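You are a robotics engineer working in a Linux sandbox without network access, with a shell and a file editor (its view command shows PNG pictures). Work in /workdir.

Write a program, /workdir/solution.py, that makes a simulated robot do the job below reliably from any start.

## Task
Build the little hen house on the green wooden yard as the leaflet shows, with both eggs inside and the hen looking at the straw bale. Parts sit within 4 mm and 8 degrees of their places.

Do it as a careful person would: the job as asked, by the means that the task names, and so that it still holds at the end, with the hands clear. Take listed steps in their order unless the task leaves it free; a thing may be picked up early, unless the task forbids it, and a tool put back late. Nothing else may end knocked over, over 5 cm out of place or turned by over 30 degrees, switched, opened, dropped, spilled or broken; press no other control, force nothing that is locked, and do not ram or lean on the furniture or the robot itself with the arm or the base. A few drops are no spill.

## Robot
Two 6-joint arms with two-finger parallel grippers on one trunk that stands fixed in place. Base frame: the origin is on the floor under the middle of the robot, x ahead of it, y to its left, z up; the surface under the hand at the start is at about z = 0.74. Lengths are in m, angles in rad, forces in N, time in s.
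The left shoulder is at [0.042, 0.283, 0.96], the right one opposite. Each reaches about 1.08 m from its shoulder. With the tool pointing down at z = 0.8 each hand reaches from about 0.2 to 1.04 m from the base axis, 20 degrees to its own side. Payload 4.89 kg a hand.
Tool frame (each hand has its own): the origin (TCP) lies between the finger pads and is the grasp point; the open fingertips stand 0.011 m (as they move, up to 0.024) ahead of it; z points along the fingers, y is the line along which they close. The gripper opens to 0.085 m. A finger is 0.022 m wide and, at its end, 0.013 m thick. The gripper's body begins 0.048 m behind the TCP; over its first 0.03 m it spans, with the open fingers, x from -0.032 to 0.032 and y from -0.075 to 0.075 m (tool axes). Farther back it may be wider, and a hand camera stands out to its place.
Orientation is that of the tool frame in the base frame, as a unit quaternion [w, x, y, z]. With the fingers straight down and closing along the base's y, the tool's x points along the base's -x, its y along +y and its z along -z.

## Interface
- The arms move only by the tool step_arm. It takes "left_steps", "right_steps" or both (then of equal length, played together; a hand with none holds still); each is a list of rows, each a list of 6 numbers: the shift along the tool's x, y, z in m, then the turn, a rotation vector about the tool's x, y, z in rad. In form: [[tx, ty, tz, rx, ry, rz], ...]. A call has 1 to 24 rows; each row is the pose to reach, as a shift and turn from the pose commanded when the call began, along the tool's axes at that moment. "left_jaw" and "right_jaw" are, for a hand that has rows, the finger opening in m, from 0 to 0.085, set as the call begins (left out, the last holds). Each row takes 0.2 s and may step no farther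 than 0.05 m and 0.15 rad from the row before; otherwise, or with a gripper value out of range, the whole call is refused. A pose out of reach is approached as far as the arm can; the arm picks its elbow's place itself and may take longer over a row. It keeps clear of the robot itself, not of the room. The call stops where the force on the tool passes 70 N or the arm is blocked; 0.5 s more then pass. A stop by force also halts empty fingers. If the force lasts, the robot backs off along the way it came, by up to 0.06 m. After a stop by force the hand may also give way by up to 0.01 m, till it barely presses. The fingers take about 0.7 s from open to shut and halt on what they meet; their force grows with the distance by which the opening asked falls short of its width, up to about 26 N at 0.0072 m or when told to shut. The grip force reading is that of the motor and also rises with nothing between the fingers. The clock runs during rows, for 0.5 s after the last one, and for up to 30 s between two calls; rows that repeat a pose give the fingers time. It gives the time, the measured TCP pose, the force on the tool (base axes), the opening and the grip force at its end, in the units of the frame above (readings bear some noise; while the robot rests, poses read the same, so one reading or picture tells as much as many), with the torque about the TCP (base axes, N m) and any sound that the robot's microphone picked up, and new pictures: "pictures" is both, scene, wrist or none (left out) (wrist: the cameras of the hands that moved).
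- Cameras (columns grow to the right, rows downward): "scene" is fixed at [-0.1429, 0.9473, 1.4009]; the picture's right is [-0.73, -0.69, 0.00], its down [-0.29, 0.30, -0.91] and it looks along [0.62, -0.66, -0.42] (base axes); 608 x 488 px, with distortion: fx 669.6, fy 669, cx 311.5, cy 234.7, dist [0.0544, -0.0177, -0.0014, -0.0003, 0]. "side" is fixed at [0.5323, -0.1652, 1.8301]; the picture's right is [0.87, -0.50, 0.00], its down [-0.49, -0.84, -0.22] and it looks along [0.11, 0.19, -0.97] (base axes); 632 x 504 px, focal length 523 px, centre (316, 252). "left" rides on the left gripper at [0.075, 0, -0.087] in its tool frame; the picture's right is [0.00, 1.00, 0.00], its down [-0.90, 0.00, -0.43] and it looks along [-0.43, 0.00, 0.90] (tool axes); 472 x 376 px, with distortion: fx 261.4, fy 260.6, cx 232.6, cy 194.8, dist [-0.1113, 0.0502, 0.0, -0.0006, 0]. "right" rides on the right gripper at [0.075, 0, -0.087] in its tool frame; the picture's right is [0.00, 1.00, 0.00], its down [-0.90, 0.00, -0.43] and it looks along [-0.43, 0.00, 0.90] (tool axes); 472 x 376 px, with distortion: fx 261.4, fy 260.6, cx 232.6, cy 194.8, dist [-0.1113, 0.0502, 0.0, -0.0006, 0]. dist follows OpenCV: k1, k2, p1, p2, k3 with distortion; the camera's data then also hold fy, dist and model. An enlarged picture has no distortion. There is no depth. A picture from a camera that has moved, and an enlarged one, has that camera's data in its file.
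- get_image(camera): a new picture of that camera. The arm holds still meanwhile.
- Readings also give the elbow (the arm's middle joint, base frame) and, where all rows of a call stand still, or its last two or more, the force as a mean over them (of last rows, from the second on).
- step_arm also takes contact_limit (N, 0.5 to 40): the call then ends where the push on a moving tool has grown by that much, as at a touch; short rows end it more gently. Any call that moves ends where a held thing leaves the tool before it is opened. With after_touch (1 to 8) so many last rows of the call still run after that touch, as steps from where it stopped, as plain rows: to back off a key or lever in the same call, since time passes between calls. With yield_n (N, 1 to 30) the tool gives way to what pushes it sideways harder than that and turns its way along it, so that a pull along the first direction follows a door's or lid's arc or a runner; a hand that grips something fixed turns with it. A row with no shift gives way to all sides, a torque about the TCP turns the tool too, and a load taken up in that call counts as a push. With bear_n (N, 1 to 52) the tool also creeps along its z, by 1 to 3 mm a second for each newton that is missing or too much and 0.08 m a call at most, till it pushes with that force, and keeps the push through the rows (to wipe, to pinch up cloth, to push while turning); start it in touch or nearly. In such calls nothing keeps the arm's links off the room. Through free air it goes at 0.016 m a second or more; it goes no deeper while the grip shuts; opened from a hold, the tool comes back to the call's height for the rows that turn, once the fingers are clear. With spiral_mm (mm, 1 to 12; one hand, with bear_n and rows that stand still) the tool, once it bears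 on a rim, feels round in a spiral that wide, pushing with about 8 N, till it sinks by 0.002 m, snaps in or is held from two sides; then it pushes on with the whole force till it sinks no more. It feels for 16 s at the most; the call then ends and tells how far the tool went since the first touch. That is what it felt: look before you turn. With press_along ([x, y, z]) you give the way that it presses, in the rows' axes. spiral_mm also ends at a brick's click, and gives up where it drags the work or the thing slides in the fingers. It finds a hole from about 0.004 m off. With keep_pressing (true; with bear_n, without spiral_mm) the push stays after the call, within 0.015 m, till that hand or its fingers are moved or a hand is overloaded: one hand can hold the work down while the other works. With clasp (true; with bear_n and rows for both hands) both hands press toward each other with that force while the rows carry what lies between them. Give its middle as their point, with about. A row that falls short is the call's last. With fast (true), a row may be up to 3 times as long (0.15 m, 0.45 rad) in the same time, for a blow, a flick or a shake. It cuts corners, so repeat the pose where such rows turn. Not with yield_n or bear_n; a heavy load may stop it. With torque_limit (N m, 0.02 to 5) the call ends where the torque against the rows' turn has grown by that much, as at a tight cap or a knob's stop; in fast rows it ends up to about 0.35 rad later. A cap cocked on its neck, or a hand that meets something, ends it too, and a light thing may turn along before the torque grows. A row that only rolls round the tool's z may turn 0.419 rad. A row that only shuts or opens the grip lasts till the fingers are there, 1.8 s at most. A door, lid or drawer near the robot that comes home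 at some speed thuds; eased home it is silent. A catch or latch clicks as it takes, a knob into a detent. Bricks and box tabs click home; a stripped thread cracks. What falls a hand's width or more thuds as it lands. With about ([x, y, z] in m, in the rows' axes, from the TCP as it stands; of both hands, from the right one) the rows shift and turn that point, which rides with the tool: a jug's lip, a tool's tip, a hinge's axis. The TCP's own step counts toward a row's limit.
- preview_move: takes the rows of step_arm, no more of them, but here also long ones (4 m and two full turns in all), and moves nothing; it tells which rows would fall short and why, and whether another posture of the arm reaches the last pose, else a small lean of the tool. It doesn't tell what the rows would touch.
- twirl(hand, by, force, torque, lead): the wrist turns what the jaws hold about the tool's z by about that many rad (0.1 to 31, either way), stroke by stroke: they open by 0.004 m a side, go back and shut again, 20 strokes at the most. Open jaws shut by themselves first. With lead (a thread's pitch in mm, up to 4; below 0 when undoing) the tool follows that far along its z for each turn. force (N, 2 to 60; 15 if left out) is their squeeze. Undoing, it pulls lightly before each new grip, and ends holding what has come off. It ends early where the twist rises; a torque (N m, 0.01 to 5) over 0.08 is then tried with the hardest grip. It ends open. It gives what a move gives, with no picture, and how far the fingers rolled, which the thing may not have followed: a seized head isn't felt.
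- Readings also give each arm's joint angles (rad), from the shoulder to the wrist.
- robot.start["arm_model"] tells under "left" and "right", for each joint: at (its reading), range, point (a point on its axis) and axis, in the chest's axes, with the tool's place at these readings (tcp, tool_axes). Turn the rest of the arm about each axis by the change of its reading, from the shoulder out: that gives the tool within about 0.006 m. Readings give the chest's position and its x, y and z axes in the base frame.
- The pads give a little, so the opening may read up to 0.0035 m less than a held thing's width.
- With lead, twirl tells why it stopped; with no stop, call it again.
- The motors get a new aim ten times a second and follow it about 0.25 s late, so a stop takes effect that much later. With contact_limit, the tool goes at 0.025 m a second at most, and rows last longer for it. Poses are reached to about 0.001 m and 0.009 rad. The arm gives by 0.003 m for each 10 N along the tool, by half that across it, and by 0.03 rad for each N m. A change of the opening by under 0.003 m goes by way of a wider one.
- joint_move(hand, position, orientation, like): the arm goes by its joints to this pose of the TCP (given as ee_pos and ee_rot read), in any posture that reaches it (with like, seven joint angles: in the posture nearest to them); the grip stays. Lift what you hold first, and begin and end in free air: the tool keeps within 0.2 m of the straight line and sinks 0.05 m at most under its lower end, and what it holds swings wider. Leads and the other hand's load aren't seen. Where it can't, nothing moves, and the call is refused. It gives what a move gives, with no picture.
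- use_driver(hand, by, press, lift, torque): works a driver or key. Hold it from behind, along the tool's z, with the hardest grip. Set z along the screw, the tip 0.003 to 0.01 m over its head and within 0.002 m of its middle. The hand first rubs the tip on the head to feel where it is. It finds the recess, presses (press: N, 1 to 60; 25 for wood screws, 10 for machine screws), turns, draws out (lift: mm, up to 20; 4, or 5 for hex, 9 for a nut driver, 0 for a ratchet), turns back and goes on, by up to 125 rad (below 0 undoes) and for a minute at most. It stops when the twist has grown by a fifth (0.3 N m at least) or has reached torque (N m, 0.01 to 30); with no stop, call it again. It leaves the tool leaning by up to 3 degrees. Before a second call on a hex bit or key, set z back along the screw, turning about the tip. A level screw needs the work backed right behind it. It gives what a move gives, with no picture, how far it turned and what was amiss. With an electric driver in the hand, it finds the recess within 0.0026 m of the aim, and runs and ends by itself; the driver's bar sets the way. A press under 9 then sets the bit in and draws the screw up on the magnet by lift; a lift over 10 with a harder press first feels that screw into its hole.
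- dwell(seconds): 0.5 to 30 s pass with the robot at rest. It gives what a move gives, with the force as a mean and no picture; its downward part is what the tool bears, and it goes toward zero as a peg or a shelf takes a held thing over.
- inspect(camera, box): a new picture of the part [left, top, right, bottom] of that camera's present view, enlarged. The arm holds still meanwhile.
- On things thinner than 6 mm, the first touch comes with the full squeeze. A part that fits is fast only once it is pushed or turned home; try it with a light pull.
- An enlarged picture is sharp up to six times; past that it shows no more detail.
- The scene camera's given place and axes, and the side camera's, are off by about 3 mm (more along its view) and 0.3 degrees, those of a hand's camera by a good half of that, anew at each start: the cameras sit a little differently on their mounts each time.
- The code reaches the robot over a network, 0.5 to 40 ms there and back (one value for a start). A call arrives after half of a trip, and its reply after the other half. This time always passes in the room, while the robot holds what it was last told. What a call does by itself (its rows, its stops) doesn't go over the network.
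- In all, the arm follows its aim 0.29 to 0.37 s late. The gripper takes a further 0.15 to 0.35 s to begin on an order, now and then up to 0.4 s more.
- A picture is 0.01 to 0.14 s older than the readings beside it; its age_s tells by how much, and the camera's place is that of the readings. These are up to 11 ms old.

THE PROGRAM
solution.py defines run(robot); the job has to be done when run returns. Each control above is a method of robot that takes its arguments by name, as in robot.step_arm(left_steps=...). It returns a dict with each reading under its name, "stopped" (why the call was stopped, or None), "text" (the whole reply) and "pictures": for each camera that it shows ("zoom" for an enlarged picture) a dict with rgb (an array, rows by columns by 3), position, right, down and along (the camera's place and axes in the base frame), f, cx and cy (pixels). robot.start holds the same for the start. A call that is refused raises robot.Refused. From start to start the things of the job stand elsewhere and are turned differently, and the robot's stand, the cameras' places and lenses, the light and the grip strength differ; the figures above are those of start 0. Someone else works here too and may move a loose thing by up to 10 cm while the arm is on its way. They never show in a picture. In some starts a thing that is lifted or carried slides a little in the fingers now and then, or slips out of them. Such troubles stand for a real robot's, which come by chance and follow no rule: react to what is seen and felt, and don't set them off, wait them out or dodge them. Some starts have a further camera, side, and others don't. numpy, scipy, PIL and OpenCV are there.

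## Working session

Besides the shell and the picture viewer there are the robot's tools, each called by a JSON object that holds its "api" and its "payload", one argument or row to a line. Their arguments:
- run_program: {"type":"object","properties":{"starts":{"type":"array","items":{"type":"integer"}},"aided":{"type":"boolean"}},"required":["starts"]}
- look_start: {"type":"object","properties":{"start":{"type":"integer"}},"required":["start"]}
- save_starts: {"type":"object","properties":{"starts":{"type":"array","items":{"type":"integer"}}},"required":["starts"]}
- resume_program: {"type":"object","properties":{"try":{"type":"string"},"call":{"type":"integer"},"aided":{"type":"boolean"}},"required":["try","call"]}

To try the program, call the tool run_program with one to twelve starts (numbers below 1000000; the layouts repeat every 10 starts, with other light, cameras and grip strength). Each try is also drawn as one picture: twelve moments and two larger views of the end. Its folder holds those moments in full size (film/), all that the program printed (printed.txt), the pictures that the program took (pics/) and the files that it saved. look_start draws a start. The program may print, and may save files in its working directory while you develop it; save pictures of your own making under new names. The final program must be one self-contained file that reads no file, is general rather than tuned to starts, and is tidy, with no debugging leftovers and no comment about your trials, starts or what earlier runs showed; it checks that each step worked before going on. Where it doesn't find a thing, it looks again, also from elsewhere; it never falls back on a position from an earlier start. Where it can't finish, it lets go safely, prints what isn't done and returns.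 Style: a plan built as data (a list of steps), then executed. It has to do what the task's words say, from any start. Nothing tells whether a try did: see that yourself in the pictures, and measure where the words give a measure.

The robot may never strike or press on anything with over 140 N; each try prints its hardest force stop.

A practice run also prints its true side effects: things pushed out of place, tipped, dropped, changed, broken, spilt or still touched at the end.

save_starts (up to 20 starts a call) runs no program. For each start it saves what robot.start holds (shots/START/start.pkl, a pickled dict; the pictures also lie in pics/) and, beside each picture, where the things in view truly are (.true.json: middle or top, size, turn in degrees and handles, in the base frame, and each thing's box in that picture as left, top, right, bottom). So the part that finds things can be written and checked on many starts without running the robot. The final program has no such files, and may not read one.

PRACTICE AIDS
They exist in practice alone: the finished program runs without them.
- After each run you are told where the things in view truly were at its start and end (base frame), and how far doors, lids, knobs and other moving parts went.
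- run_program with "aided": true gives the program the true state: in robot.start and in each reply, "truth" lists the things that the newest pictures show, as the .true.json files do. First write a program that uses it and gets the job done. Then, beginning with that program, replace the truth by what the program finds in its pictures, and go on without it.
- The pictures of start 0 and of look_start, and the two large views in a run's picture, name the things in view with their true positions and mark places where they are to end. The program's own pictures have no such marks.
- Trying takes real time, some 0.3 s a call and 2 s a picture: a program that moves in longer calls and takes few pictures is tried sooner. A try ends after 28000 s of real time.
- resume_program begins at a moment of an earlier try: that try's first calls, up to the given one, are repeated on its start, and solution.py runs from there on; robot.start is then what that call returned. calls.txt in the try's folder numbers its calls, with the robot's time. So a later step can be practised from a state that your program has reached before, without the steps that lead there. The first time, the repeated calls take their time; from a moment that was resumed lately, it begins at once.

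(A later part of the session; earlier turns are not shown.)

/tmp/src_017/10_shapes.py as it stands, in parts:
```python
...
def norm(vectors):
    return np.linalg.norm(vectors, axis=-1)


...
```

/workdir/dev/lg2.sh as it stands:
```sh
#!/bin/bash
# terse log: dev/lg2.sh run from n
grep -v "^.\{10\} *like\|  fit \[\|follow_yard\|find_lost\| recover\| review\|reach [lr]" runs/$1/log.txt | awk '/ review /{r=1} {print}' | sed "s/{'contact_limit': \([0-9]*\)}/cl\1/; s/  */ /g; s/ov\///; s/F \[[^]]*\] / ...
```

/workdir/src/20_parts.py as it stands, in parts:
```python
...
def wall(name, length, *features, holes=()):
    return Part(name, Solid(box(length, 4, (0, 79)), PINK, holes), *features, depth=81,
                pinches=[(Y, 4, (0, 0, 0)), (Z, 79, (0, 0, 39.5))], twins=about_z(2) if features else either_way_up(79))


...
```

```bash
cd /workdir; for r in runs/01[678]_*; do echo "== $r $(grep -c . $r/log.txt)"; grep -A400 "======== weather vane" $r/log.txt | grep "pick_up [lr]\|TROUBLE" | grep -v "^.\{10\}  *TROUBLE.*$^" | awk '!s[$0]++' | sed 's/  */ /g' | cut -c1-130 | awk '{k=$0; sub(/^ *[0-9]+\/ *[0-9]+ /,"",k); if(k!=p) print k; p=k}' | head -12; done 2>&1 | head -150
```

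```text
== runs/016_start51 409
pick_up left cost 90(36) w 3 tip [-0. 0. 11.] lean 0>138 cam 32
== runs/016_start52 411
pick_up right cost 98(39) w 3 tip [-0. 0. 14.] lean 31>-19 cam -92
== runs/016_start53 440
pick_up right cost 92(48) w 18 tip [-4. 4. -6.] lean 0>164 cam -15
TROUBLE the weather vane was hemmed in
pick_up right cost 97(73) w 18 tip [ 0. -3. 1.] lean 5>-138 cam 144
== runs/016_start55 556
pick_up right cost 80(54) w 6 tip [ -2. -1. -26.] lean 0>-12 cam -135
TROUBLE the weather vane was hemmed in
TROUBLE no hand can get at the ceiling frame
== runs/016_start57 408
pick_up right cost 97(72) w 18 tip [ 0. -2. 0.] lean 5>-65 cam -146
== runs/016_start59 446
pick_up right cost 81(36) w 3 tip [-0. 0. 11.] lean 0>158 cam -45
== runs/016_start64 447
pick_up right cost 88(61) w 13 tip [ 5. 3. 19.] lean 0>6 cam 180
TROUBLE the fingers missed the weather vane
pick_up right cost 112(79) w 18 tip [-1. -2. -5.] lean 3>-50 cam 130
== runs/016_start66 465
pick_up right cost 94(72) w 18 tip [ 0. -2. 0.] lean 5>-60 cam -138
== runs/017_start70 579
pick_up right cost 81(59) w 27 tip [ 3. -1. -4.] lean 0>72 cam 90
TROUBLE the weather vane slipped out of the fingers
pick_up right cost 104(79) w 18 tip [ 0. -2. 0.] lean 5>-20 cam 70
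TROUBLE the weather vane isn't where it was
pick_up right cost 105(74) w 18 tip [ 0. -2. 1.] lean 16>-90 cam -111
== runs/017_start71 717
pick_up left cost 90(36) w 3 tip [-0. 0. 11.] lean 0>-75 cam 32
TROUBLE the weather vane slipped out of the fingers
pick_up right cost 115(78) w 18 tip [ 3. 1. -5.] lean 6>-61 cam 139
== runs/017_start72 484
pick_up right cost 97(39) w 3 tip [-0. 0. 14.] lean 31>-19 cam -92
== runs/017_start73 567
pick_up right cost 86(48) w 18 tip [-4. 4. -6.] lean 0>137 cam -15
TROUBLE the weather vane was hemmed in
pick_up right cost 97(76) w 18 tip [-0. -2. 0.] lean 0>125 cam -55
== runs/017_start74 550
pick_up right cost 97(66) w 13 tip [-27. 0. 23.] lean 0>18 cam -165
TROUBLE the weather vane was hemmed in
pick_up right cost 96(73) w 18 tip [-0. -4. 1.] lean 0>106 cam 106
== runs/017_start75 637
pick_up right cost 80(43) w 56 tip [-10. -3. 7.] lean 0>49 cam 90
TROUBLE the weather vane was hemmed in
pick_up right cost 98(74) w 18 tip [-0. -2. 0.] lean 0>-147 cam -147
TROUBLE the weather vane slipped out of the fingers
pick_up right cost 102(76) w 18 tip [-0. -6. 1.] lean 0>33 cam -147
== runs/017_start76 620
pick_up right cost 94(72) w 18 tip [ 0. -2. 0.] lean 5>-64 cam -139
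TROUBLE the weather vane slipped out of the fingers
pick_up right cost 96(73) w 18 tip [-0. -2. 0.] lean 0>157 cam -23
== runs/017_start77 480
pick_up right cost 97(72) w 18 tip [ 0. -2. 0.] lean 5>-68 cam -146
== runs/017_start78 674
pick_up right cost 118(73) w 18 tip [ 1. -6. 1.] lean 9>-167 cam -167
== runs/017_start79 669
pick_up right cost 81(36) w 3 tip [-0. 0. 11.] lean 0>51 cam -45
== runs/018_start80 561
pick_up right cost 96(66) w 18 tip [ 4. -0. 5.] lean 0>82 cam -122
TROUBLE the weather vane was hemmed in
pick_up right cost 103(79) w 18 tip [-0. -2. -5.] lean 15>2 cam -178
== runs/018_start81 521
pick_up left cost 90(36) w 3 tip [-0. 0. 11.] lean 0>-91 cam 32
== runs/018_start82 699
TROUBLE the weather vane isn't to be seen
pick_up right cost 72(52) w 13 tip [14. -6. 22.] lean 0>-120 cam -169
TROUBLE the weather vane was hemmed in
pick_up right cost 95(73) w 18 tip [-0. -6. 1.] lean 0>-176 cam -176
== runs/018_start83 731
pick_up right cost 101(71) w 18 tip [-4. 4. -6.] lean 0>-166 cam 166
TROUBLE the weather vane slipped out of the fingers
pick_up right cost 98(73) w 18 tip [-0. -4. 1.] lean 0>143 cam -37
TROUBLE the weather vane slipped out of the fingers
pick_up right cost 98(75) w 18 tip [ 0. -4. 1.] lean 1>22 cam -158
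TROUBLE the weather vane has shifted far in the fingers
== runs/018_start84 683
pick_up right cost 110(82) w 13 tip [ 5. 3. 19.] lean 0>-151 cam -180
TROUBLE the fingers missed the weather vane
pick_up right cost 120(88) w 17 tip [-3. 6. -5.] lean 0>170 cam 152
TROUBLE the fingers missed the weather vane
pick_up right cost 115(86) w 13 tip [ 5. 2. 19.] lean 0>174 cam -176
TROUBLE the fingers missed the weather vane
pick_up right cost 123(93) w 17 tip [-3. 6. -5.] lean 0>176 cam 158
TROUBLE the fingers missed the weather vane
pick_up right cost 119(86) w 17 tip [-3. 6. -5.] lean 0>-147 cam -19
TROUBLE the fingers missed the weather vane
pick_up right cost 131(85) w 17 tip [-2. 4. -7.] lean 0>101 cam 146
TROUBLE the weather vane was hemmed in
== runs/018_start85 690
pick_up right cost 98(70) w 56 tip [-19. -0. 2.] lean 0>109 cam 97
TROUBLE the weather vane was hemmed in
pick_up right cost 97(74) w 18 tip [-0. -4. 1.] lean 0>177 cam 177
== runs/018_start86 549
pick_up right cost 94(72) w 18 tip [ 0. -2. 0.] lean 5>-61 cam -139
== runs/018_start87 598
pick_up right cost 97(72) w 18 tip [ 0. -2. 0.] lean 5>-68 cam -146
```

```bash
cd /workdir; W=190 dev/lg2.sh 018_start84 "======== weather vane" 70
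```

```text
2286/ 545 build ======== weather vane call 925
2286/ 586 pick_up right cost 110(82) w 13 tip [ 5. 3. 19.] lean 0>-151 cam -180
2330/ 586 measure weather vane share 0.78 w 106 [ 184.2 -395.9 -25.5] tilt 68.1 yaw -150.4 148_weather_vane
2337/ 586 move r {} tool [ 179. -382.3 15.6] tilt 179.6 yaw -179.4 w 0.0 the held thing left the tool; the commanded pose is now the measured one
2342/ 586 TROUBLE the fingers missed the weather vane
2342/ 586 TROUBLE the fingers missed the weather vane
2401/ 598 find weather vane
2401/ 601 rated [(weat, 229, 0.57), (weat, -146, 0.02), (weat, -161, 0.02)] [ 186.5 -386. -25.3] tilt 70.1 yaw -150.6 150_r_weather_vane
2401/ 602 rated [(weat, 200, 0.54)] [ 186.5 -386. -25.3] tilt 70.0 yaw -150.5 151_r_weather_vane
2423/ 606 rated [(weat, 315, 0.76)] [ 186.6 -385.9 -25. ] tilt 70.2 yaw -150.7 152_r_weather_vane
2423/ 606 rated [(weat, 317, 0.76), (weat, 315, 0.76)] [ 186.6 -385.9 -25. ] tilt 70.2 yaw -150.7 153_r_weather_vane
2423/ 606 find -> True
2449/ 610 measure hen share 0.59 w 210 [-104.9 -60.7 -11.8] tilt 1.1 yaw 90.1 154_hen
2449/ 610 measure straw bale share 0.71 w 158 [-105.8 65.1 -7.8] tilt 1.5 yaw -0.3 155_straw_bale
2449/ 611 measure roof share 0.51 w 602 [ -1.2 -1.5 139.5] tilt 0.2 yaw 0.1 156_roof
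2449/ 611 build ======== weather vane call 970
2449/ 646 pick_up right cost 120(88) w 17 tip [-3. 6. -5.] lean 0>170 cam 152
2492/ 646 measure weather vane share 0.81 w 123 [ 186.7 -386. -25.7] tilt 70.3 yaw -150.7 157_weather_vane
2504/ 646 TROUBLE the fingers missed the weather vane
2504/ 646 TROUBLE the fingers missed the weather vane
2561/ 657 find weather vane
2561/ 660 rated [(weat, 170, 0.51), (weat, -97, 0.07), (weat, -108, 0.03), (weat, -118, 0.02), (weat, -149, 0.02)] [ 186.2 -385.6 -25.1] tilt 69.6 yaw -148.7 159_r_weather_vane
2561/ 661 rated [(weat, 178, 0.53)] [ 186.2 -385.6 -25.2] tilt 69.6 yaw -148.7 160_r_weather_vane
2582/ 665 rated [(weat, 313, 0.76)] [ 186.3 -385.7 -25. ] tilt 69.8 yaw -148.5 161_r_weather_vane
2582/ 666 rated [(weat, 314, 0.76), (weat, 313, 0.76)] [ 186.3 -385.7 -25. ] tilt 69.8 yaw -148.6 162_r_weather_vane
2582/ 666 find -> True
2610/ 670 measure hen share 0.58 w 209 [-104.8 -61.2 -12. ] tilt 1.5 yaw 90.4 163_hen
2610/ 670 measure straw bale share 0.77 w 169 [-105.6 64.6 -7.9] tilt 1.0 yaw -0.3 164_straw_bale
2610/ 671 measure roof share 0.56 w 770 [ -1.2 -1.6 139.7] tilt 0.1 yaw 0.1 165_roof
2610/ 671 build ======== weather vane call 1014
2610/ 710 pick_up right cost 115(86) w 13 tip [ 5. 2. 19.] lean 0>174 cam -176
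2652/ 711 measure weather vane share 0.79 w 113 [ 186.5 -385.6 -25.6] tilt 69.9 yaw -148.5 166_weather_vane
2661/ 711 move r {} tool [ 180.4 -371.8 15. ] tilt 179.8 yaw -175.9 w 0.0 the held thing left the tool; the commanded pose is now the measured one
2665/ 711 TROUBLE the fingers missed the weather vane
2665/ 711 TROUBLE the fingers missed the weather vane
2726/ 722 find weather vane
2726/ 726 rated [(weat, 172, 0.52), (weat, -81, 0.02), (weat, -85, 0.02), (weat, -111, 0.04)] [ 187.3 -375.8 -25.2] tilt 70.0 yaw -145.8 168_r_weather_vane
2726/ 726 rated [(weat, 155, 0.5)] [ 187.3 -375.9 -25.2] tilt 70.1 yaw -145.9 169_r_weather_vane
2748/ 731 rated [(weat, 323, 0.77)] [ 187.5 -375.8 -24.9] tilt 70.5 yaw -145.8 170_r_weather_vane
2748/ 731 rated [(weat, 324, 0.77), (weat, 324, 0.77)] [ 187.5 -375.8 -24.9] tilt 70.5 yaw -145.8 171_r_weather_vane
2748/ 731 find -> True
2775/ 735 measure hen share 0.59 w 211 [-104.8 -60.8 -12. ] tilt 1.5 yaw 90.4 172_hen
2775/ 735 measure straw bale share 0.72 w 131 [-106. 64.7 -7.8] tilt 1.3 yaw -0.1 173_straw_bale
2775/ 736 measure roof share 0.56 w 769 [ -1.2 -1.3 139.8] tilt 0.0 yaw 0.1 174_roof
2775/ 736 build ======== weather vane call 1059
2775/ 775 pick_up right cost 123(93) w 17 tip [-3. 6. -5.] lean 0>176 cam 158
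2818/ 775 measure weather vane share 0.80 w 121 [ 187.6 -375.7 -25.5] tilt 70.5 yaw -145.9 175_weather_vane
2831/ 775 TROUBLE the fingers missed the weather vane
2831/ 775 TROUBLE the fingers missed the weather vane
2888/ 787 find weather vane
2888/ 790 rated [(weat, 169, 0.52), (weat, -99, 0.02), (weat, -104, 0.01), (weat, -105, 0.03), (weat, -118, 0.01)] [ 187.4 -375.6 -25.2] tilt 70.4 yaw -143.1 177_r_weather_vane
2888/ 791 rated [(weat, 181, 0.53)] [ 187.4 -375.6 -25.2] tilt 70.5 yaw -143.1 178_r_weather_vane
2910/ 795 rated [(weat, 327, 0.77)] [ 187.5 -375.5 -24.8] tilt 70.3 yaw -142.7 179_r_weather_vane
2910/ 796 rated [(weat, 328, 0.77), (weat, 328, 0.77)] [ 187.5 -375.5 -24.8] tilt 70.3 yaw -142.7 180_r_weather_vane
2910/ 796 find -> True
2938/ 799 measure hen share 0.56 w 192 [-105. -61. -11.8] tilt 1.5 yaw 90.2 181_hen
2938/ 800 measure straw bale share 0.77 w 166 [-105.7 64.4 -7.7] tilt 0.5 yaw -0.3 182_straw_bale
2938/ 800 measure roof share 0.56 w 782 [ -1.3 -1.5 140. ] tilt 0.1 yaw 0.0 183_roof
2938/ 800 build ======== weather vane call 1104
2938/ 839 pick_up right cost 119(86) w 17 tip [-3. 6. -5.] lean 0>-147 cam -19
2982/ 839 measure weather vane share 0.72 w 114 [ 187.5 -375.8 -24.9] tilt 70.4 yaw -142.8 184_weather_vane
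2996/ 840 TROUBLE the fingers missed the weather vane
2996/ 840 TROUBLE the fingers missed the weather vane
3055/ 850 find weather vane
3055/ 853 rated [(weat, 162, 0.5)] [ 187.1 -376.6 -25. ] tilt 69.4 yaw -141.3 186_r_weather_vane
3055/ 853 rated [(weat, 161, 0.5)] [ 187.2 -376.5 -25. ] tilt 69.4 yaw -141.2 187_r_weather_vane
3076/ 858 rated [(weat, 315, 0.76)] [ 187.2 -376.6 -24.9] tilt 69.6 yaw -141.2 188_r_weather_vane
3076/ 859 rated [(weat, 317, 0.76), (weat, 315, 0.76)] [ 187.2 -376.6 -24.9] tilt 69.6 yaw -141.2 189_r_weather_vane
3076/ 859 find -> True
3104/ 862 measure hen share 0.58 w 208 [-104.5 -61.3 -11.6] tilt 1.6 yaw 90.3 190_hen
```

```bash
cd /workdir; ls runs/018_start84/ov | grep -i vane | head; cat dev/m.py; python3 dev/m.py runs/018_start84/ov/152_r_weather_vane.jpg
```

```text
021_r_weather_vane.jpg
021_r_weather_vane.pkl
022_r_weather_vane.jpg
022_r_weather_vane.pkl
023_r_weather_vane.jpg
023_r_weather_vane.pkl
148_weather_vane.jpg
148_weather_vane.pkl
150_r_weather_vane.jpg
150_r_weather_vane.pkl
import sys,cv2,numpy as np
ims=[cv2.imread(f) for f in sys.argv[1:]]
W=1888; rows=[[]]; 
for f,i in zip(sys.argv[1:],ims):
    cv2.putText(i,f.split('/')[-1][:14],(4,14),0,.5,(255,255,255),1)
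    if sum(x.shape[1] for x in rows[-1])+i.shape[1]>W: rows.append([])
    rows[-1].append(i)
out=[]
for r in rows:
    if not r: continue
    h=max(x.shape[0] for x in r); R=np.zeros((h,W,3),np.uint8); x0=0
    for x in r: R[:x.shape[0],x0:x0+x.shape[1]]=x; x0+=x.shape[1]
    out.append(R)
O=np.vstack(out); used=max(sum(x.shape[1] for x in r) for r in rows)
cv2.imwrite('/workdir/v/m.png',O[:,:used])
```

View /workdir/v/m.png

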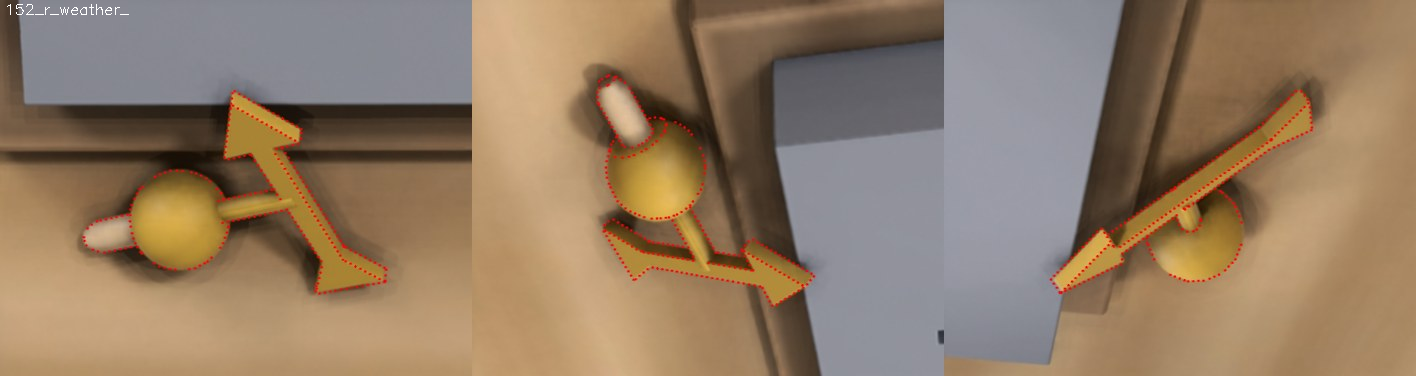

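```bash
cd /workdir; W=200 dev/lg2.sh 018_start84 "======== nest" 14; echo; W=200 dev/lg2.sh 018_start87 "======== left wall" 60 | grep -v "rated\|find \|measure \(post\|egg\|nest\|plain\)"
```

```text
 393/ 153 build ======== nest call 111
 393/ 158 pick_up right cost 71(22) w 68 tip [ 0. 0. 10.] lean 0>69 cam -136
 413/ 158 measure nest share 0.77 w 237 [ -49.1 -176. -26.3] tilt 0.0 yaw 43.8 030_nest
 425/ 158 TROUBLE the fingers missed the nest
 425/ 158 TROUBLE the fingers missed the nest
 487/ 170 find nest
 487/ 175 rated [(nest, 923, 0.77), (nest, 548, 0.79), (nest, -83, 0.2), (nest, -143, 0.17), (nest, -184, 0.21)] [-100. -178.7 -25.8] tilt 0.4 yaw -131.4 032_r_nest
 487/ 176 rated [(nest, -736, 0.01)] [ -48.3 -175.1 -26.3] tilt 0.8 yaw 46.3 033_r_nest
 515/ 184 rated [(nest, 552, 0.76), (nest, 332, 0.83), (nest, -115, 0.14), (nest, -173, 0.17), (nest, -195, 0.11)] [-100.2 -178.6 -26. ] tilt 0.2 yaw -131.6 034_r_nest
 515/ 186 rated [(nest, 553, 0.76), (nest, 333, 0.83), (nest, -72, 0.2), (nest, -132, 0.12), (nest, -173, 0.07)] [-100.2 -178.6 -26. ] tilt 0.2 yaw -131.6 035_r_nest
 515/ 186 find -> True
 515/ 186 build ======== nest call 148
 515/ 187 pick_up right cost 73(26) w 68 tip [ 0. 0. 10.] lean 0>104 cam -131
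 530/ 188 measure nest share 0.77 w 241 [-100.1 -178.5 -26.3] tilt 0.3 yaw 48.5 036_nest

1116/ 271 build ======== left wall call 468
1116/ 274 pick_up right cost 72(18) w 4 tip [ 0. 0. 50.] lean 2>91 cam -180
1130/ 275 measure window wall share 0.53 w 49 [ 82.8 -301.4 -22. ] tilt 3.9 yaw 0.1 078_window_wall
1145/ 275 move r cl20 tip [ 83.2 -301.7 79.4] tilt 3.8 yaw 0.2 w 4.1 
1145/ 275 pick_up -> width 4.1
1150/ 275 gauge 
1155/ 279 gauge -> 0.8
1155/ 279 insert lean 0>33 cam -179
1164/ 279 move r cl3 tip [ 0.3 61.1 83. ] tilt 0.2 yaw 1.2 w 4.1 
1174/ 279 move r cl3 tip [-0.3 60.1 76.9] tilt 0.2 yaw 1.2 w 4.1 
1179/ 279 move r cl6 tip [ 0.3 60.2 2.8] tilt 0.2 yaw 1.1 w 4.1 
1180/ 279 move r cl6 tip [ 0.1 59.8 -0.1] tilt 0.2 yaw 1.1 w 4.1 
1180/ 279 insert -> True
1185/ 280 measure window wall share 0.75 w 281 [-0.2 59.5 -0.4] tilt 0.4 yaw 1.1 081_window_wall
1185/ 280 build ======== right wall call 504
1185/ 280 pick_up right cost 72(15) w 4 tip [ 0. 0. 42.] lean 2>91 cam -180
1197/ 281 measure window wall share 0.84 w 128 [ 82.7 -390.1 -21.9] tilt 2.6 yaw 0.1 082_window_wall
1202/ 281 move r cl4 tool [ 82. -392.1 49.9] tilt 177.5 yaw -179.8 w 11.4 CONTACT
1206/ 281 TROUBLE the fingers missed the window wall
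1206/ 281 TROUBLE the fingers missed the window wall
1294/ 308 measure window wall share 0.75 w 328 [-0.4 61.1 -0.2] tilt 0.5 yaw 1.2 088_window_wall
1294/ 313 build ======== right wall call 541
1294/ 314 pick_up right cost 74(18) w 4 tip [ 0. 0. 42.] lean 3>90 cam -180
1306/ 314 measure window wall share 0.82 w 123 [ 82.6 -389.9 -21.6] tilt 2.6 yaw 0.1 097_window_wall
1311/ 314 move r cl4 tool [ 82.4 -392.4 49.9] tilt 177.4 yaw -179.8 w 11.7 CONTACT
1315/ 314 TROUBLE the fingers missed the window wall
1315/ 314 TROUBLE the fingers missed the window wall
1402/ 340 measure window wall share 0.69 w 354 [-0.3 60.3 0.1] tilt 0.2 yaw 1.1 103_window_wall
1402/ 345 build ======== right wall call 577
1402/ 345 pick_up right cost 76(20) w 4 tip [ 0. 0. 42.] lean 2>88 cam -180
1413/ 346 measure window wall share 0.84 w 127 [ 82.7 -389.8 -21.5] tilt 2.5 yaw 0.1 112_window_wall
```

```bash
cd /workdir; W=200 dev/lg2.sh 018_start82 "DEV DROP egg" 200 | grep -v "rated\|find \|measure \(post\|nest\|plain\)" | head -50
```

```text
 522/ 185 DEV DROP egg [ -46.6 -290.3 81.9] tilt 0.3 yaw 0.2
 526/ 186 TROUBLE the egg slipped out of the fingers
 636/ 215 build ======== left egg call 192
 636/ 220 pick_up right cost 98(47) w 25 tip [-0. -0. 11.] lean 0>-115 cam -90
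 651/ 221 measure egg share 0.86 w 26 [-116.7 -290.1 -14.9] tilt 0.2 yaw 0.1 044_egg
 661/ 221 move r cl20 tip [-116.5 -287.9 13.5] tilt 0.3 yaw 0.0 w 25.3 
 661/ 221 pick_up -> width 25.3
 670/ 221 move r cl15 tip [-1. 16.4 33.6] tilt 0.2 yaw 0.0 w 25.3 
 670/ 221 gauge 
 675/ 224 gauge -> 1.0
 675/ 224 insert lean 1>-40 cam -94
 681/ 224 move r cl3 tip [ 0.2 17.1 16.8] tilt 0.1 yaw 0.1 w 25.3 
 685/ 224 move r cl3 tip [-0.3 16.3 8.9] tilt 0.1 yaw 0.1 w 25.3 
 686/ 224 move r cl6 tip [-0.3 16.3 8.9] tilt 0.1 yaw 0.1 w 25.3 
 687/ 224 move r cl6 tip [-0.6 16.4 6. ] tilt 0.1 yaw 0.1 w 25.3 
 687/ 224 insert -> True
 691/ 225 measure egg share 0.70 w 47 [ 0.1 16.1 6.2] tilt 0.5 yaw 0.5 047_egg
 691/ 225 build ======== right egg call 219
 691/ 369 pick_up left cost 65(33) w 25 tip [-9. 4. 16.] lean 0>-56 cam 138
 735/ 370 measure egg share 0.68 w 30 [ -22.9 -160.2 -10.6] tilt 97.8 yaw 63.9 048_egg
 744/ 370 move l cl20 tip [ -23.1 -161.1 17.1] tilt 97.9 yaw 63.5 w 24.9 
 744/ 370 pick_up -> width 24.9
 744/ 370 put_aside 
 748/ 370 move l cl15 tip [ -15.7 -159.5 19. ] tilt 97.8 yaw 105.7 w 24.9 
 751/ 370 move l cl3 tip [ -15.6 -159.6 -11.8] tilt 97.9 yaw 105.9 w 24.9 CONTACT
 755/ 370 TROUBLE the egg was hemmed in
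 868/ 399 measure egg share 0.75 w 70 [ 0.2 16.4 6.3] tilt 0.4 yaw 0.8 054_egg
 868/ 400 build ======== right egg call 268
 868/ 612 pick_up right cost 62(32) w 25 tip [-9. -3. 16.] lean 0>175 cam -179
 909/ 612 measure egg share 0.76 w 35 [ -15.8 -158.4 -10.8] tilt 99.1 yaw -119.8 056_egg
 917/ 612 move r cl20 tip [ -14.8 -158.4 17.4] tilt 99.0 yaw -119.3 w 24.4 
 917/ 612 pick_up -> width 24.4
 917/ 612 put_aside 
 920/ 613 move r cl15 tip [ -14.1 -159.6 18.7] tilt 99.0 yaw -120.1 w 24.4 
 923/ 613 move r cl3 tip [ -14.3 -159.6 -11. ] tilt 99.0 yaw -120.3 w 24.4 CONTACT
 927/ 613 TROUBLE the egg was hemmed in
1044/ 644 measure egg share 0.73 w 66 [ 0. 16.4 6.2] tilt 0.5 yaw 0.1 062_egg
1044/ 645 build ======== right egg call 316
1044/ 876 pick_up right cost 58(35) w 25 tip [-6. 2. 16.] lean 0>168 cam -179
1086/ 877 measure egg share 0.78 w 37 [ -15.2 -160. -10.8] tilt 99.4 yaw 122.5 064_egg
1096/ 877 move r cl20 tip [ -14.4 -160.3 17.4] tilt 99.6 yaw 123.4 w 24.3 
1096/ 877 pick_up -> width 24.3
1096/ 877 put_aside 
1098/ 877 move r cl15 tip [ -14.5 -160.5 19.3] tilt 99.6 yaw 122.3 w 24.3 
1101/ 877 move r cl3 tip [ -14.2 -160. -10.7] tilt 99.7 yaw 122.7 w 24.3 CONTACT
1105/ 877 TROUBLE the egg was hemmed in
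1231/ 912 measure egg share 0.74 w 72 [ 0.1 16.3 6.1] tilt 0.4 yaw 0.0 070_egg
1231/ 912 build ======== right egg call 365
1231/1084 pick_up right cost 65(41) w 25 tip [-9. 1. 9.] lean 0>-179 cam 178
1272/1084 measure egg share 0.76 w 36 [ -14.6 -160.3 -10.7] tilt 101.6 yaw 142.0 072_egg
```

```bash
cd /workdir; W=200 dev/lg2.sh 018_start87 "======== right wall call 577" 60 | grep -v "rated\|find \|measure \(post\|egg\|nest\|plain\)" | head -24; W=200 dev/lg2.sh 018_start82 "======== right egg call 365" 100 | grep -v "rated\|find \|measure \(post\|nest\|plain\)" | head -40; python3 dev/m.py runs/018_start87/ov/082_window_wall.jpg runs/018_start87/ov/097_window_wall.jpg runs/018_start87/ov/112_window_wall.jpg runs/018_start87/ov/078_window_wall.jpg
```

```text
1402/ 345 build ======== right wall call 577
1402/ 345 pick_up right cost 76(20) w 4 tip [ 0. 0. 42.] lean 2>88 cam -180
1413/ 346 measure window wall share 0.84 w 127 [ 82.7 -389.8 -21.5] tilt 2.5 yaw 0.1 112_window_wall
1420/ 346 move r cl4 tool [ 82.4 -392.3 49.5] tilt 177.5 yaw 179.8 w 10.7 CONTACT
1424/ 346 TROUBLE the fingers missed the window wall
1424/ 346 TROUBLE the fingers missed the window wall
1516/ 374 measure window wall share 0.65 w 257 [-0.5 61.2 -0.1] tilt 0.8 yaw 1.2 118_window_wall
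1516/ 379 build ======== right wall call 614
1516/ 379 pick_up right cost 74(21) w 4 tip [ 0. 0. 56.] lean 3>90 cam -180
1526/ 380 measure window wall share 0.88 w 136 [ 82.8 -390.1 -21.7] tilt 2.6 yaw 0.1 127_window_wall
1539/ 380 move r cl20 tip [ 82.4 -391.1 79. ] tilt 2.5 yaw 0.4 w 4.1 
1539/ 380 pick_up -> width 4.1
1543/ 380 gauge 
1548/ 383 gauge -> 1.0
1548/ 383 insert lean 1>17 cam -180
1555/ 383 move r cl3 tip [ 0.3 -60.6 81.7] tilt 0.0 yaw 0.2 w 4.1 
1565/ 383 move r cl3 tip [ -0.4 -60.3 76.8] tilt 0.0 yaw 0.2 w 4.1 
1570/ 383 move r cl6 tip [ -0.2 -60.7 2.7] tilt 0.0 yaw 0.2 w 4.1 
1571/ 383 move r cl6 tip [ -1. -60.7 0.4] tilt 0.1 yaw 0.2 w 4.1 
1571/ 383 insert -> True
1575/ 384 measure window wall share 0.76 w 287 [ -1. -61.2 -0.3] tilt 0.3 yaw 0.3 130_window_wall
1575/ 384 build ======== front wall call 644
1575/ 387 pick_up right cost 76(23) w 4 tip [ 0. 0. 56.] lean 2>88 cam -180
1588/ 387 measure doorway wall share 0.45 w 42 [ 82.9 -348.1 -21.9] tilt 2.9 yaw 0.2 131_doorway_wall
1231/ 912 build ======== right egg call 365
1231/1084 pick_up right cost 65(41) w 25 tip [-9. 1. 9.] lean 0>-179 cam 178
1272/1084 measure egg share 0.76 w 36 [ -14.6 -160.3 -10.7] tilt 101.6 yaw 142.0 072_egg
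1283/1084 move r cl20 tip [ -14.3 -160.6 18. ] tilt 101.7 yaw 142.4 w 24.3 
1283/1084 pick_up -> width 24.3
1283/1084 hand_over 
1304/1101 gauge 
1309/1103 gauge -> 1.4
1309/1104 TROUBLE the left hand has no free way
1309/1104 TROUBLE the left hand has no free way
1360/1114 measure egg share 0.71 w 60 [ 0. 16.3 6. ] tilt 0.4 yaw -0.5 076_egg
1360/1115 build ======== right egg call 397
1360/1115 hand_over 
1360/1151 put_aside 
1404/1152 move r cl15 tip [ -33.1 -241.2 22.3] tilt 74.4 yaw 59.8 w 24.2 
1406/1152 move r cl3 tip [ -33.3 -241.3 -4.1] tilt 74.4 yaw 59.8 w 24.2 CONTACT
1411/1152 TROUBLE the egg cant be put in as it is held
1411/1152 TROUBLE the egg cant be put in as it is held
1526/1186 measure egg share 0.73 w 71 [-0.2 16.4 6. ] tilt 0.5 yaw -0.9 083_egg
1526/1187 build ======== right egg call 436
1526/1353 pick_up right cost 69(43) w 33 tip [-7. 6. 18.] lean 0>-53 cam -68
1568/1353 measure egg share 0.60 w 22 [ -34.8 -233.8 -12. ] tilt 97.8 yaw 121.4 085_egg
1576/1353 move r cl20 tip [ -35.2 -234.1 15.1] tilt 97.8 yaw 121.6 w 32.0 
1576/1353 pick_up -> width 32.0
1576/1353 put_aside 
1584/1354 move r cl15 tip [ -12. -159.8 19.5] tilt 98.0 yaw 115.5 w 32.0 
1587/1354 move r cl3 tip [ -13.5 -159.7 -12.3] tilt 98.0 yaw 115.5 w 32.0 CONTACT
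1592/1354 TROUBLE the egg was hemmed in
1710/1384 measure egg share 0.70 w 63 [-0.2 16.2 6.2] tilt 0.4 yaw 0.0 091_egg
1710/1384 DEV SKIP right egg
1710/1384 build ======== back left post call 483
1710/1386 pick_up left cost 65(21) w 18 tip [ 0. 0. 54.] lean 0>123 cam -179
1726/1386 move l cl20 tip [ 35.7 178.2 14.7] tilt 0.4 yaw 0.3 w 17.9 
1726/1386 pick_up -> width 17.9
1735/1387 move l cl15 tip [50. 58.8 19.9] tilt 0.2 yaw 0.3 w 17.9 
1735/1387 gauge 
1740/1389 gauge -> 2.7
1740/1389 insert lean 0>141 cam -180
1745/1389 move l cl3 tip [49.2 59.2 2.2] tilt 0.4 yaw -0.1 w 17.9 
1754/1389 move l cl3 tip [50.6 59.3 -1.2] tilt 0.4 yaw -0.1 w 17.9 
```

View /workdir/v/m.png

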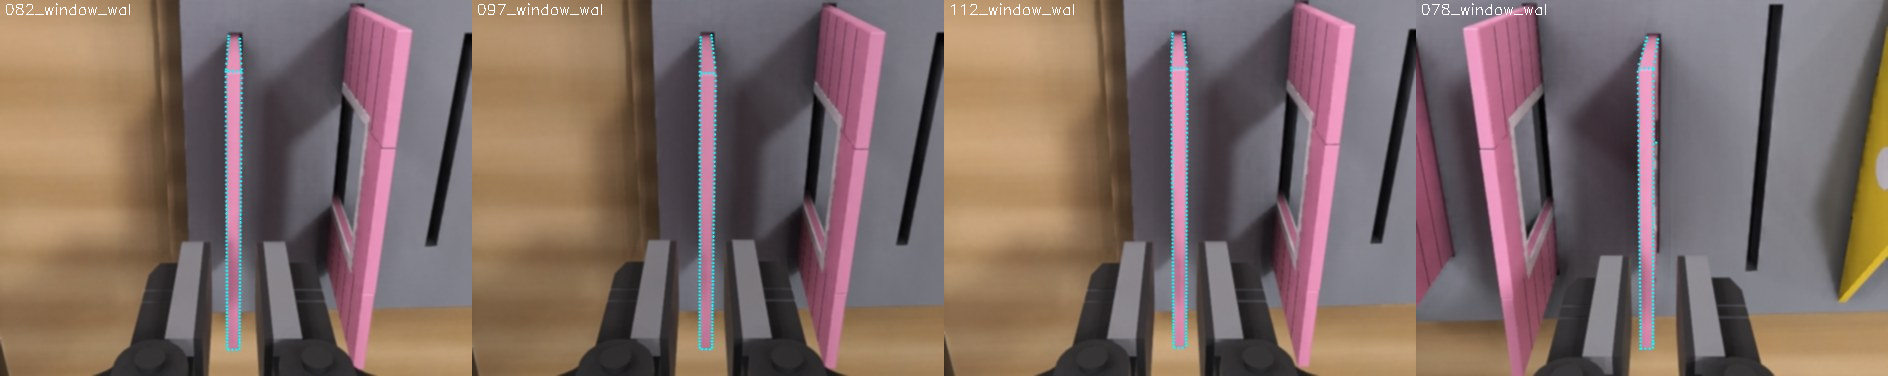

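```bash
cd /workdir; python3 - <<'E'
import glob,re
rows=[]
for f in sorted(glob.glob('runs/01[678]_*/log.txt')):
    L=open(f).read().split('\n')
    for i,l in enumerate(L):
        m=re.search(r'pick_up (left|right) cost \S+ w 4 tip \[(.*?)\] (lean.*)',l)
        if m and 'wall' in L[i+1]:
            mm=re.search(r'measure (\w+) wall.*\[(.*?)\] tilt (\S+)',L[i+1])
            nxt=L[i+2]
            rows.append((m.group(2).split()[-1],mm.group(1),mm.group(2).split()[1],m.group(3),f[5:16],re.sub(r' +',' ',nxt[10:])[:120]))
from collections import Counter
print(Counter((r[0],'CONTACT' in r[5] or 'move r {' in r[5]) for r in rows))
for r in sorted(rows):
    if float(r[0])<46: print(r)
E
```

```text
Counter({('50.', False): 42, ('56.', False): 19, ('50.', True): 17, ('56.', True): 7, ('42.', True): 7, ('42.', False): 6, ('25.', False): 5, ('54.', False): 4, ('25.', True): 3, ('54.', True): 2, ('28.', False): 2, ('61.', False): 1})
('25.', 'plain', '-257.3', 'lean 15>8 cam 179', '018_start81', ' reach r off aim [2.1 1.54 1.98]')
('25.', 'plain', '-257.5', 'lean 15>8 cam 179', '017_start75', ' reach r off aim [ 0.95 -1.31 2.42]')
('25.', 'plain', '-257.8', 'lean 15>8 cam 179', '016_start51', " move r {'contact_limit': 20} tip [ 84.3 -257.6 78.3] tilt 2.6 yaw 179.8 F [-0.4, 0.7, -0.8] w 4.0 ")
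('25.', 'plain', '-258.', 'lean 15>8 cam 179', '016_start57', " move r {'contact_limit': 20} tip [ 81.6 -258.2 78.6] tilt 2.0 yaw 0.0 F [0.4, -0.2, -0.4] w 3.9 ")
('25.', 'plain', '-258.2', 'lean 15>9 cam 179', '018_start85', ' reach r off aim [-0.01 0.45 0.85]')
('25.', 'plain', '-258.3', 'lean 15>8 cam 180', '018_start87', ' reach r off aim [-1.31 -0.45 -0.71]')
('25.', 'plain', '-258.5', 'lean 15>8 cam 179', '016_start55', " move r {'contact_limit': 20} tip [ 82.1 -256.7 80. ] tilt 2.7 yaw 179.9 F [-0.4, 0.1, 0.9] w 4.1 ")
('25.', 'plain', '-258.7', 'lean 15>7 cam 180', '017_start71', ' reach r off aim [-3.56 7.64 8.6 ]')
('28.', 'plain', '-257.3', 'lean 3>87 cam -180', '018_start82', ' reach r off aim [ 0.03 -0.28 0.55]')
('28.', 'plain', '-258.9', 'lean 2>93 cam 180', '018_start83', ' reach r off aim [ 1.63 -0.79 -0.23]')
('42.', 'window', '-389.2', 'lean 3>88 cam 180', '016_start52', " move r {'contact_limit': 20} tip [ 81.1 -387.6 79.7] tilt 2.4 yaw 0.2 F [-0.3, -0.2, -0.2] w 3.9 ")
('42.', 'window', '-389.6', 'lean 2>91 cam 180', '017_start75', ' reach r off aim [ 0.4 -1.87 1.26]')
('42.', 'window', '-389.8', 'lean 2>88 cam -180', '018_start87', " move r {'contact_limit': 4} tool [ 82.4 -392.3 49.5] tilt 177.5 yaw 179.8 F [0.1, 0.1, 0.4] w 10.7 CONTACT")
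('42.', 'window', '-389.8', 'lean 2>90 cam 180', '017_start78', ' reach r off aim [-1.96 1.18 0.83]')
('42.', 'window', '-389.8', 'lean 3>88 cam -180', '016_start57', " move r {'contact_limit': 20} tip [ 83.8 -389.6 78.3] tilt 2.8 yaw -0.1 F [-0.9, -0.1, -0.1] w 3.9 ")
('42.', 'window', '-389.8', 'lean 3>89 cam -180', '018_start86', ' reach r off aim [6.38 3.11 3.87]')
('42.', 'window', '-389.9', 'lean 2>91 cam -180', '018_start80', ' reach r off aim [-0.74 0.05 -0.14]')
('42.', 'window', '-389.9', 'lean 3>90 cam -180', '018_start87', " move r {'contact_limit': 4} tool [ 82.4 -392.4 49.9] tilt 177.4 yaw -179.8 F [0.0, -0.5, 1.0] w 11.7 CONTACT")
('42.', 'window', '-390.', 'lean 10>26 cam 179', '018_start84', ' reach r off aim [-1.15 -0.07 1.04]')
('42.', 'window', '-390.', 'lean 2>92 cam 180', '016_start64', " move r {'contact_limit': 20} tip [ 82.1 -390.8 80.4] tilt 2.6 yaw 0.2 F [-0.1, 0.5, 0.3] w 4.1 ")
('42.', 'window', '-390.', 'lean 3>90 cam -180', '016_start53', " move r {'contact_limit': 20} tip [ 82.7 -389.8 78.8] tilt 2.5 yaw -0.3 F [0.5, 0.0, -1.0] w 4.2 ")
('42.', 'window', '-390.1', 'lean 2>90 cam -180', '018_start84', ' reach r off aim [-0.48 -0.69 0.98]')
('42.', 'window', '-390.1', 'lean 2>91 cam -180', '018_start87', " move r {'contact_limit': 4} tool [ 82. -392.1 49.9] tilt 177.5 yaw -179.8 F [-0.6, -1.4, -0.2] w 11.4 CONTACT")
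```

```bash
cd /workdir; python3 - <<'E'
import glob,re,numpy as np
rows=[]
for f in sorted(glob.glob('runs/01[78]_*/log.txt')):
    L=open(f).read().split('\n'); last=''
    for i,l in enumerate(L):
        if 'pick_up left' in l or 'pick_up right' in l: last=re.sub(' +',' ',l[10:]); nm=L[i+1].split()[3:5]
        m=re.search(r'reach (.) off aim \[(.*?)\]',l)
        if m: rows.append((np.linalg.norm(np.array(m.group(2).split(),float)),m.group(2),f[5:16],last,nm,re.sub(' +',' ',L[i+1][10:])[:60]))
a=np.array([r[0] for r in rows]); print(len(a),np.percentile(a,[50,75,90,95,99]))
for r in sorted(rows,reverse=True)[:16]: print(r[1:])
E
sed -n 1,3p runs/018_start87/calls.txt; grep -n "1202\.\|1201\.\|1203\.\|1198\.\|1199\.\|1200\." runs/018_start87/calls.txt | cut -c1-400
```

```text
445 [ 1.40556039  2.15392665  3.95455153  5.23880948 12.60789558]
('-6.83  8.67  7.32', '017_start71', ' pick_up right cost 66(12) w 4 tip [-0. 0. 5.] lean 1>-103 cam 180', ['gable', 'share'], " move r {'contact_limit': 20} tip [ 84.4 -215.7 22.8] tilt 0")
('-7.36  8.27  7.16', '017_start71', ' pick_up right cost 70(18) w 4 tip [ 0. 0. 50.] lean 2>91 cam -180', ['window', 'wall'], " move r {'contact_limit': 20} tip [ 82.9 -391.4 79. ] tilt 2")
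('-7.86  7.42  7.16', '017_start71', ' pick_up right cost 76(23) w 4 tip [ 0. 0. 56.] lean 3>89 cam -180', ['doorway', 'wall'], " move r {'contact_limit': 20} tip [ 82.5 -347.4 79.1] tilt 3")
('-10.26  -7.4   -2.74', '017_start71', ' pick_up right cost 127(42) w 14 tip [-15. 0. 36.] lean 59>-90 cam -90', ['hen', 'share'], " move r {'contact_limit': 20} tip [-117. -370.7 11.2] tilt 1")
('-0.25 11.13  6.42', '017_start71', ' pick_up right cost 115(78) w 18 tip [ 3. 1. -5.] lean 6>-61 cam 139', ['weather', 'vane'], " move r {'contact_limit': 20} tip [-167.9 -296.9 14.9] tilt ")
('-5.16  7.26  8.48', '017_start71', ' pick_up right cost 86(20) w 4 tip [-5. 0. 54.] lean 15>11 cam 179', ['window', 'wall'], " move r {'contact_limit': 20} tip [ 84.5 -303.1 78.6] tilt 2")
('-3.56  7.64  8.6 ', '017_start71', ' pick_up right cost 87(21) w 4 tip [-6. 0. 25.] lean 15>7 cam 180', ['plain', 'wall'], " move r {'contact_limit': 20} tip [ 80.4 -257.3 78.3] tilt 2")
('-3.54  7.03  8.86', '017_start71', ' pick_up right cost 83(17) w 4 tip [ 5. 0. 22.] lean 15>-1 cam 180', ['gable', 'share'], " move r {'contact_limit': 20} tip [ 83.2 -171.4 21.2] tilt 0")
(' 3.49 -6.78  3.42', '017_start71', ' pick_up left cost 71(21) w 18 tip [ 0. 0. 54.] lean 0>111 cam -180', ['post', 'share'], " move l {'contact_limit': 20} tip [ 35.1 176.5 12.7] tilt 0.")
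('6.38 3.11 3.87', '018_start86', ' pick_up right cost 65(15) w 4 tip [ 0. 0. 42.] lean 3>89 cam -180', ['window', 'wall'], " move r {'contact_limit': 20} tip [ 81.6 -387.5 78.5] tilt 2")
('6.09 3.44 2.58', '018_start86', ' pick_up right cost 69(18) w 4 tip [ 0. 0. 50.] lean 2>91 cam 180', ['plain', 'wall'], " move r {'contact_limit': 20} tip [ 81.2 -256.9 79.3] tilt 2")
('-1.    6.22 -0.54', '017_start76', ' pick_up left cost 69(21) w 18 tip [ 0. 0. 54.] lean 0>-171 cam -180', ['post', 'share'], " move l {'contact_limit': 20} tip [110.3 177.4 14.5] tilt 0.")
('5.29 1.88 2.81', '018_start86', ' pick_up right cost 68(18) w 4 tip [ 0. 0. 50.] lean 3>85 cam -180', ['window', 'wall'], " move r {'contact_limit': 20} tip [ 83.4 -303.3 78.5] tilt 2")
('-5.49 -1.62  1.7 ', '018_start83', ' pick_up left cost 65(21) w 16 tip [0. 0. 2.] lean 3>-122 cam 146', ['roof', 'share'], " move l {'contact_limit': 20} tip [142.8 361.2 62.9] tilt 2.")
(' 4.1  -4.2   0.52', '018_start83', ' pick_up left cost 60(14) w 4 tip [-0. 0. 13.] lean 0>-101 cam 180', ['gable', 'share'], " move l {'contact_limit': 20} tip [ 83.5 -214.5 21.5] tilt 0")
('-0.12  5.77 -0.68', '017_start76', ' pick_up left cost 61(21) w 18 tip [ 0. 0. 54.] lean 0>159 cam 180', ['post', 'share'], " move l {'contact_limit': 20} tip [-39.2 178.3 14.7] tilt 0.")
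1 1.8 s step_arm
2 3.8 s step_arm
3 3.8 s get_image
509:509 1198.2 s step_arm
510:510 1201.9 s step_arm
511:511 1203.1 s step_arm
```

```bash
cd /workdir; cat runs/015_start48/log.txt | cut -c1-220 | head -30
```

```text
10:00 colour search (Blots/colour_spots/colour_guesses) works on survey views (dev/t2.py). Nest/bale bottoms may have chamfers (check in-hand).
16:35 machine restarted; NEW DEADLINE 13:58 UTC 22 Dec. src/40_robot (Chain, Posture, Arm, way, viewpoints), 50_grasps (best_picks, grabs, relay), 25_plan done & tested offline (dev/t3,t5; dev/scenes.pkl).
  15/   1 11 0.0111 ov/001_ga11
  18/   2 25 0.0243 ov/002_ga25
  21/   2 51 0.0509 ov/003_ga51
  24/   2 85 0.0854 ov/004_ga85
  30/   2 11 0.011 ov/005_gc11
  30/   2 yard None real 52 calls 19
```

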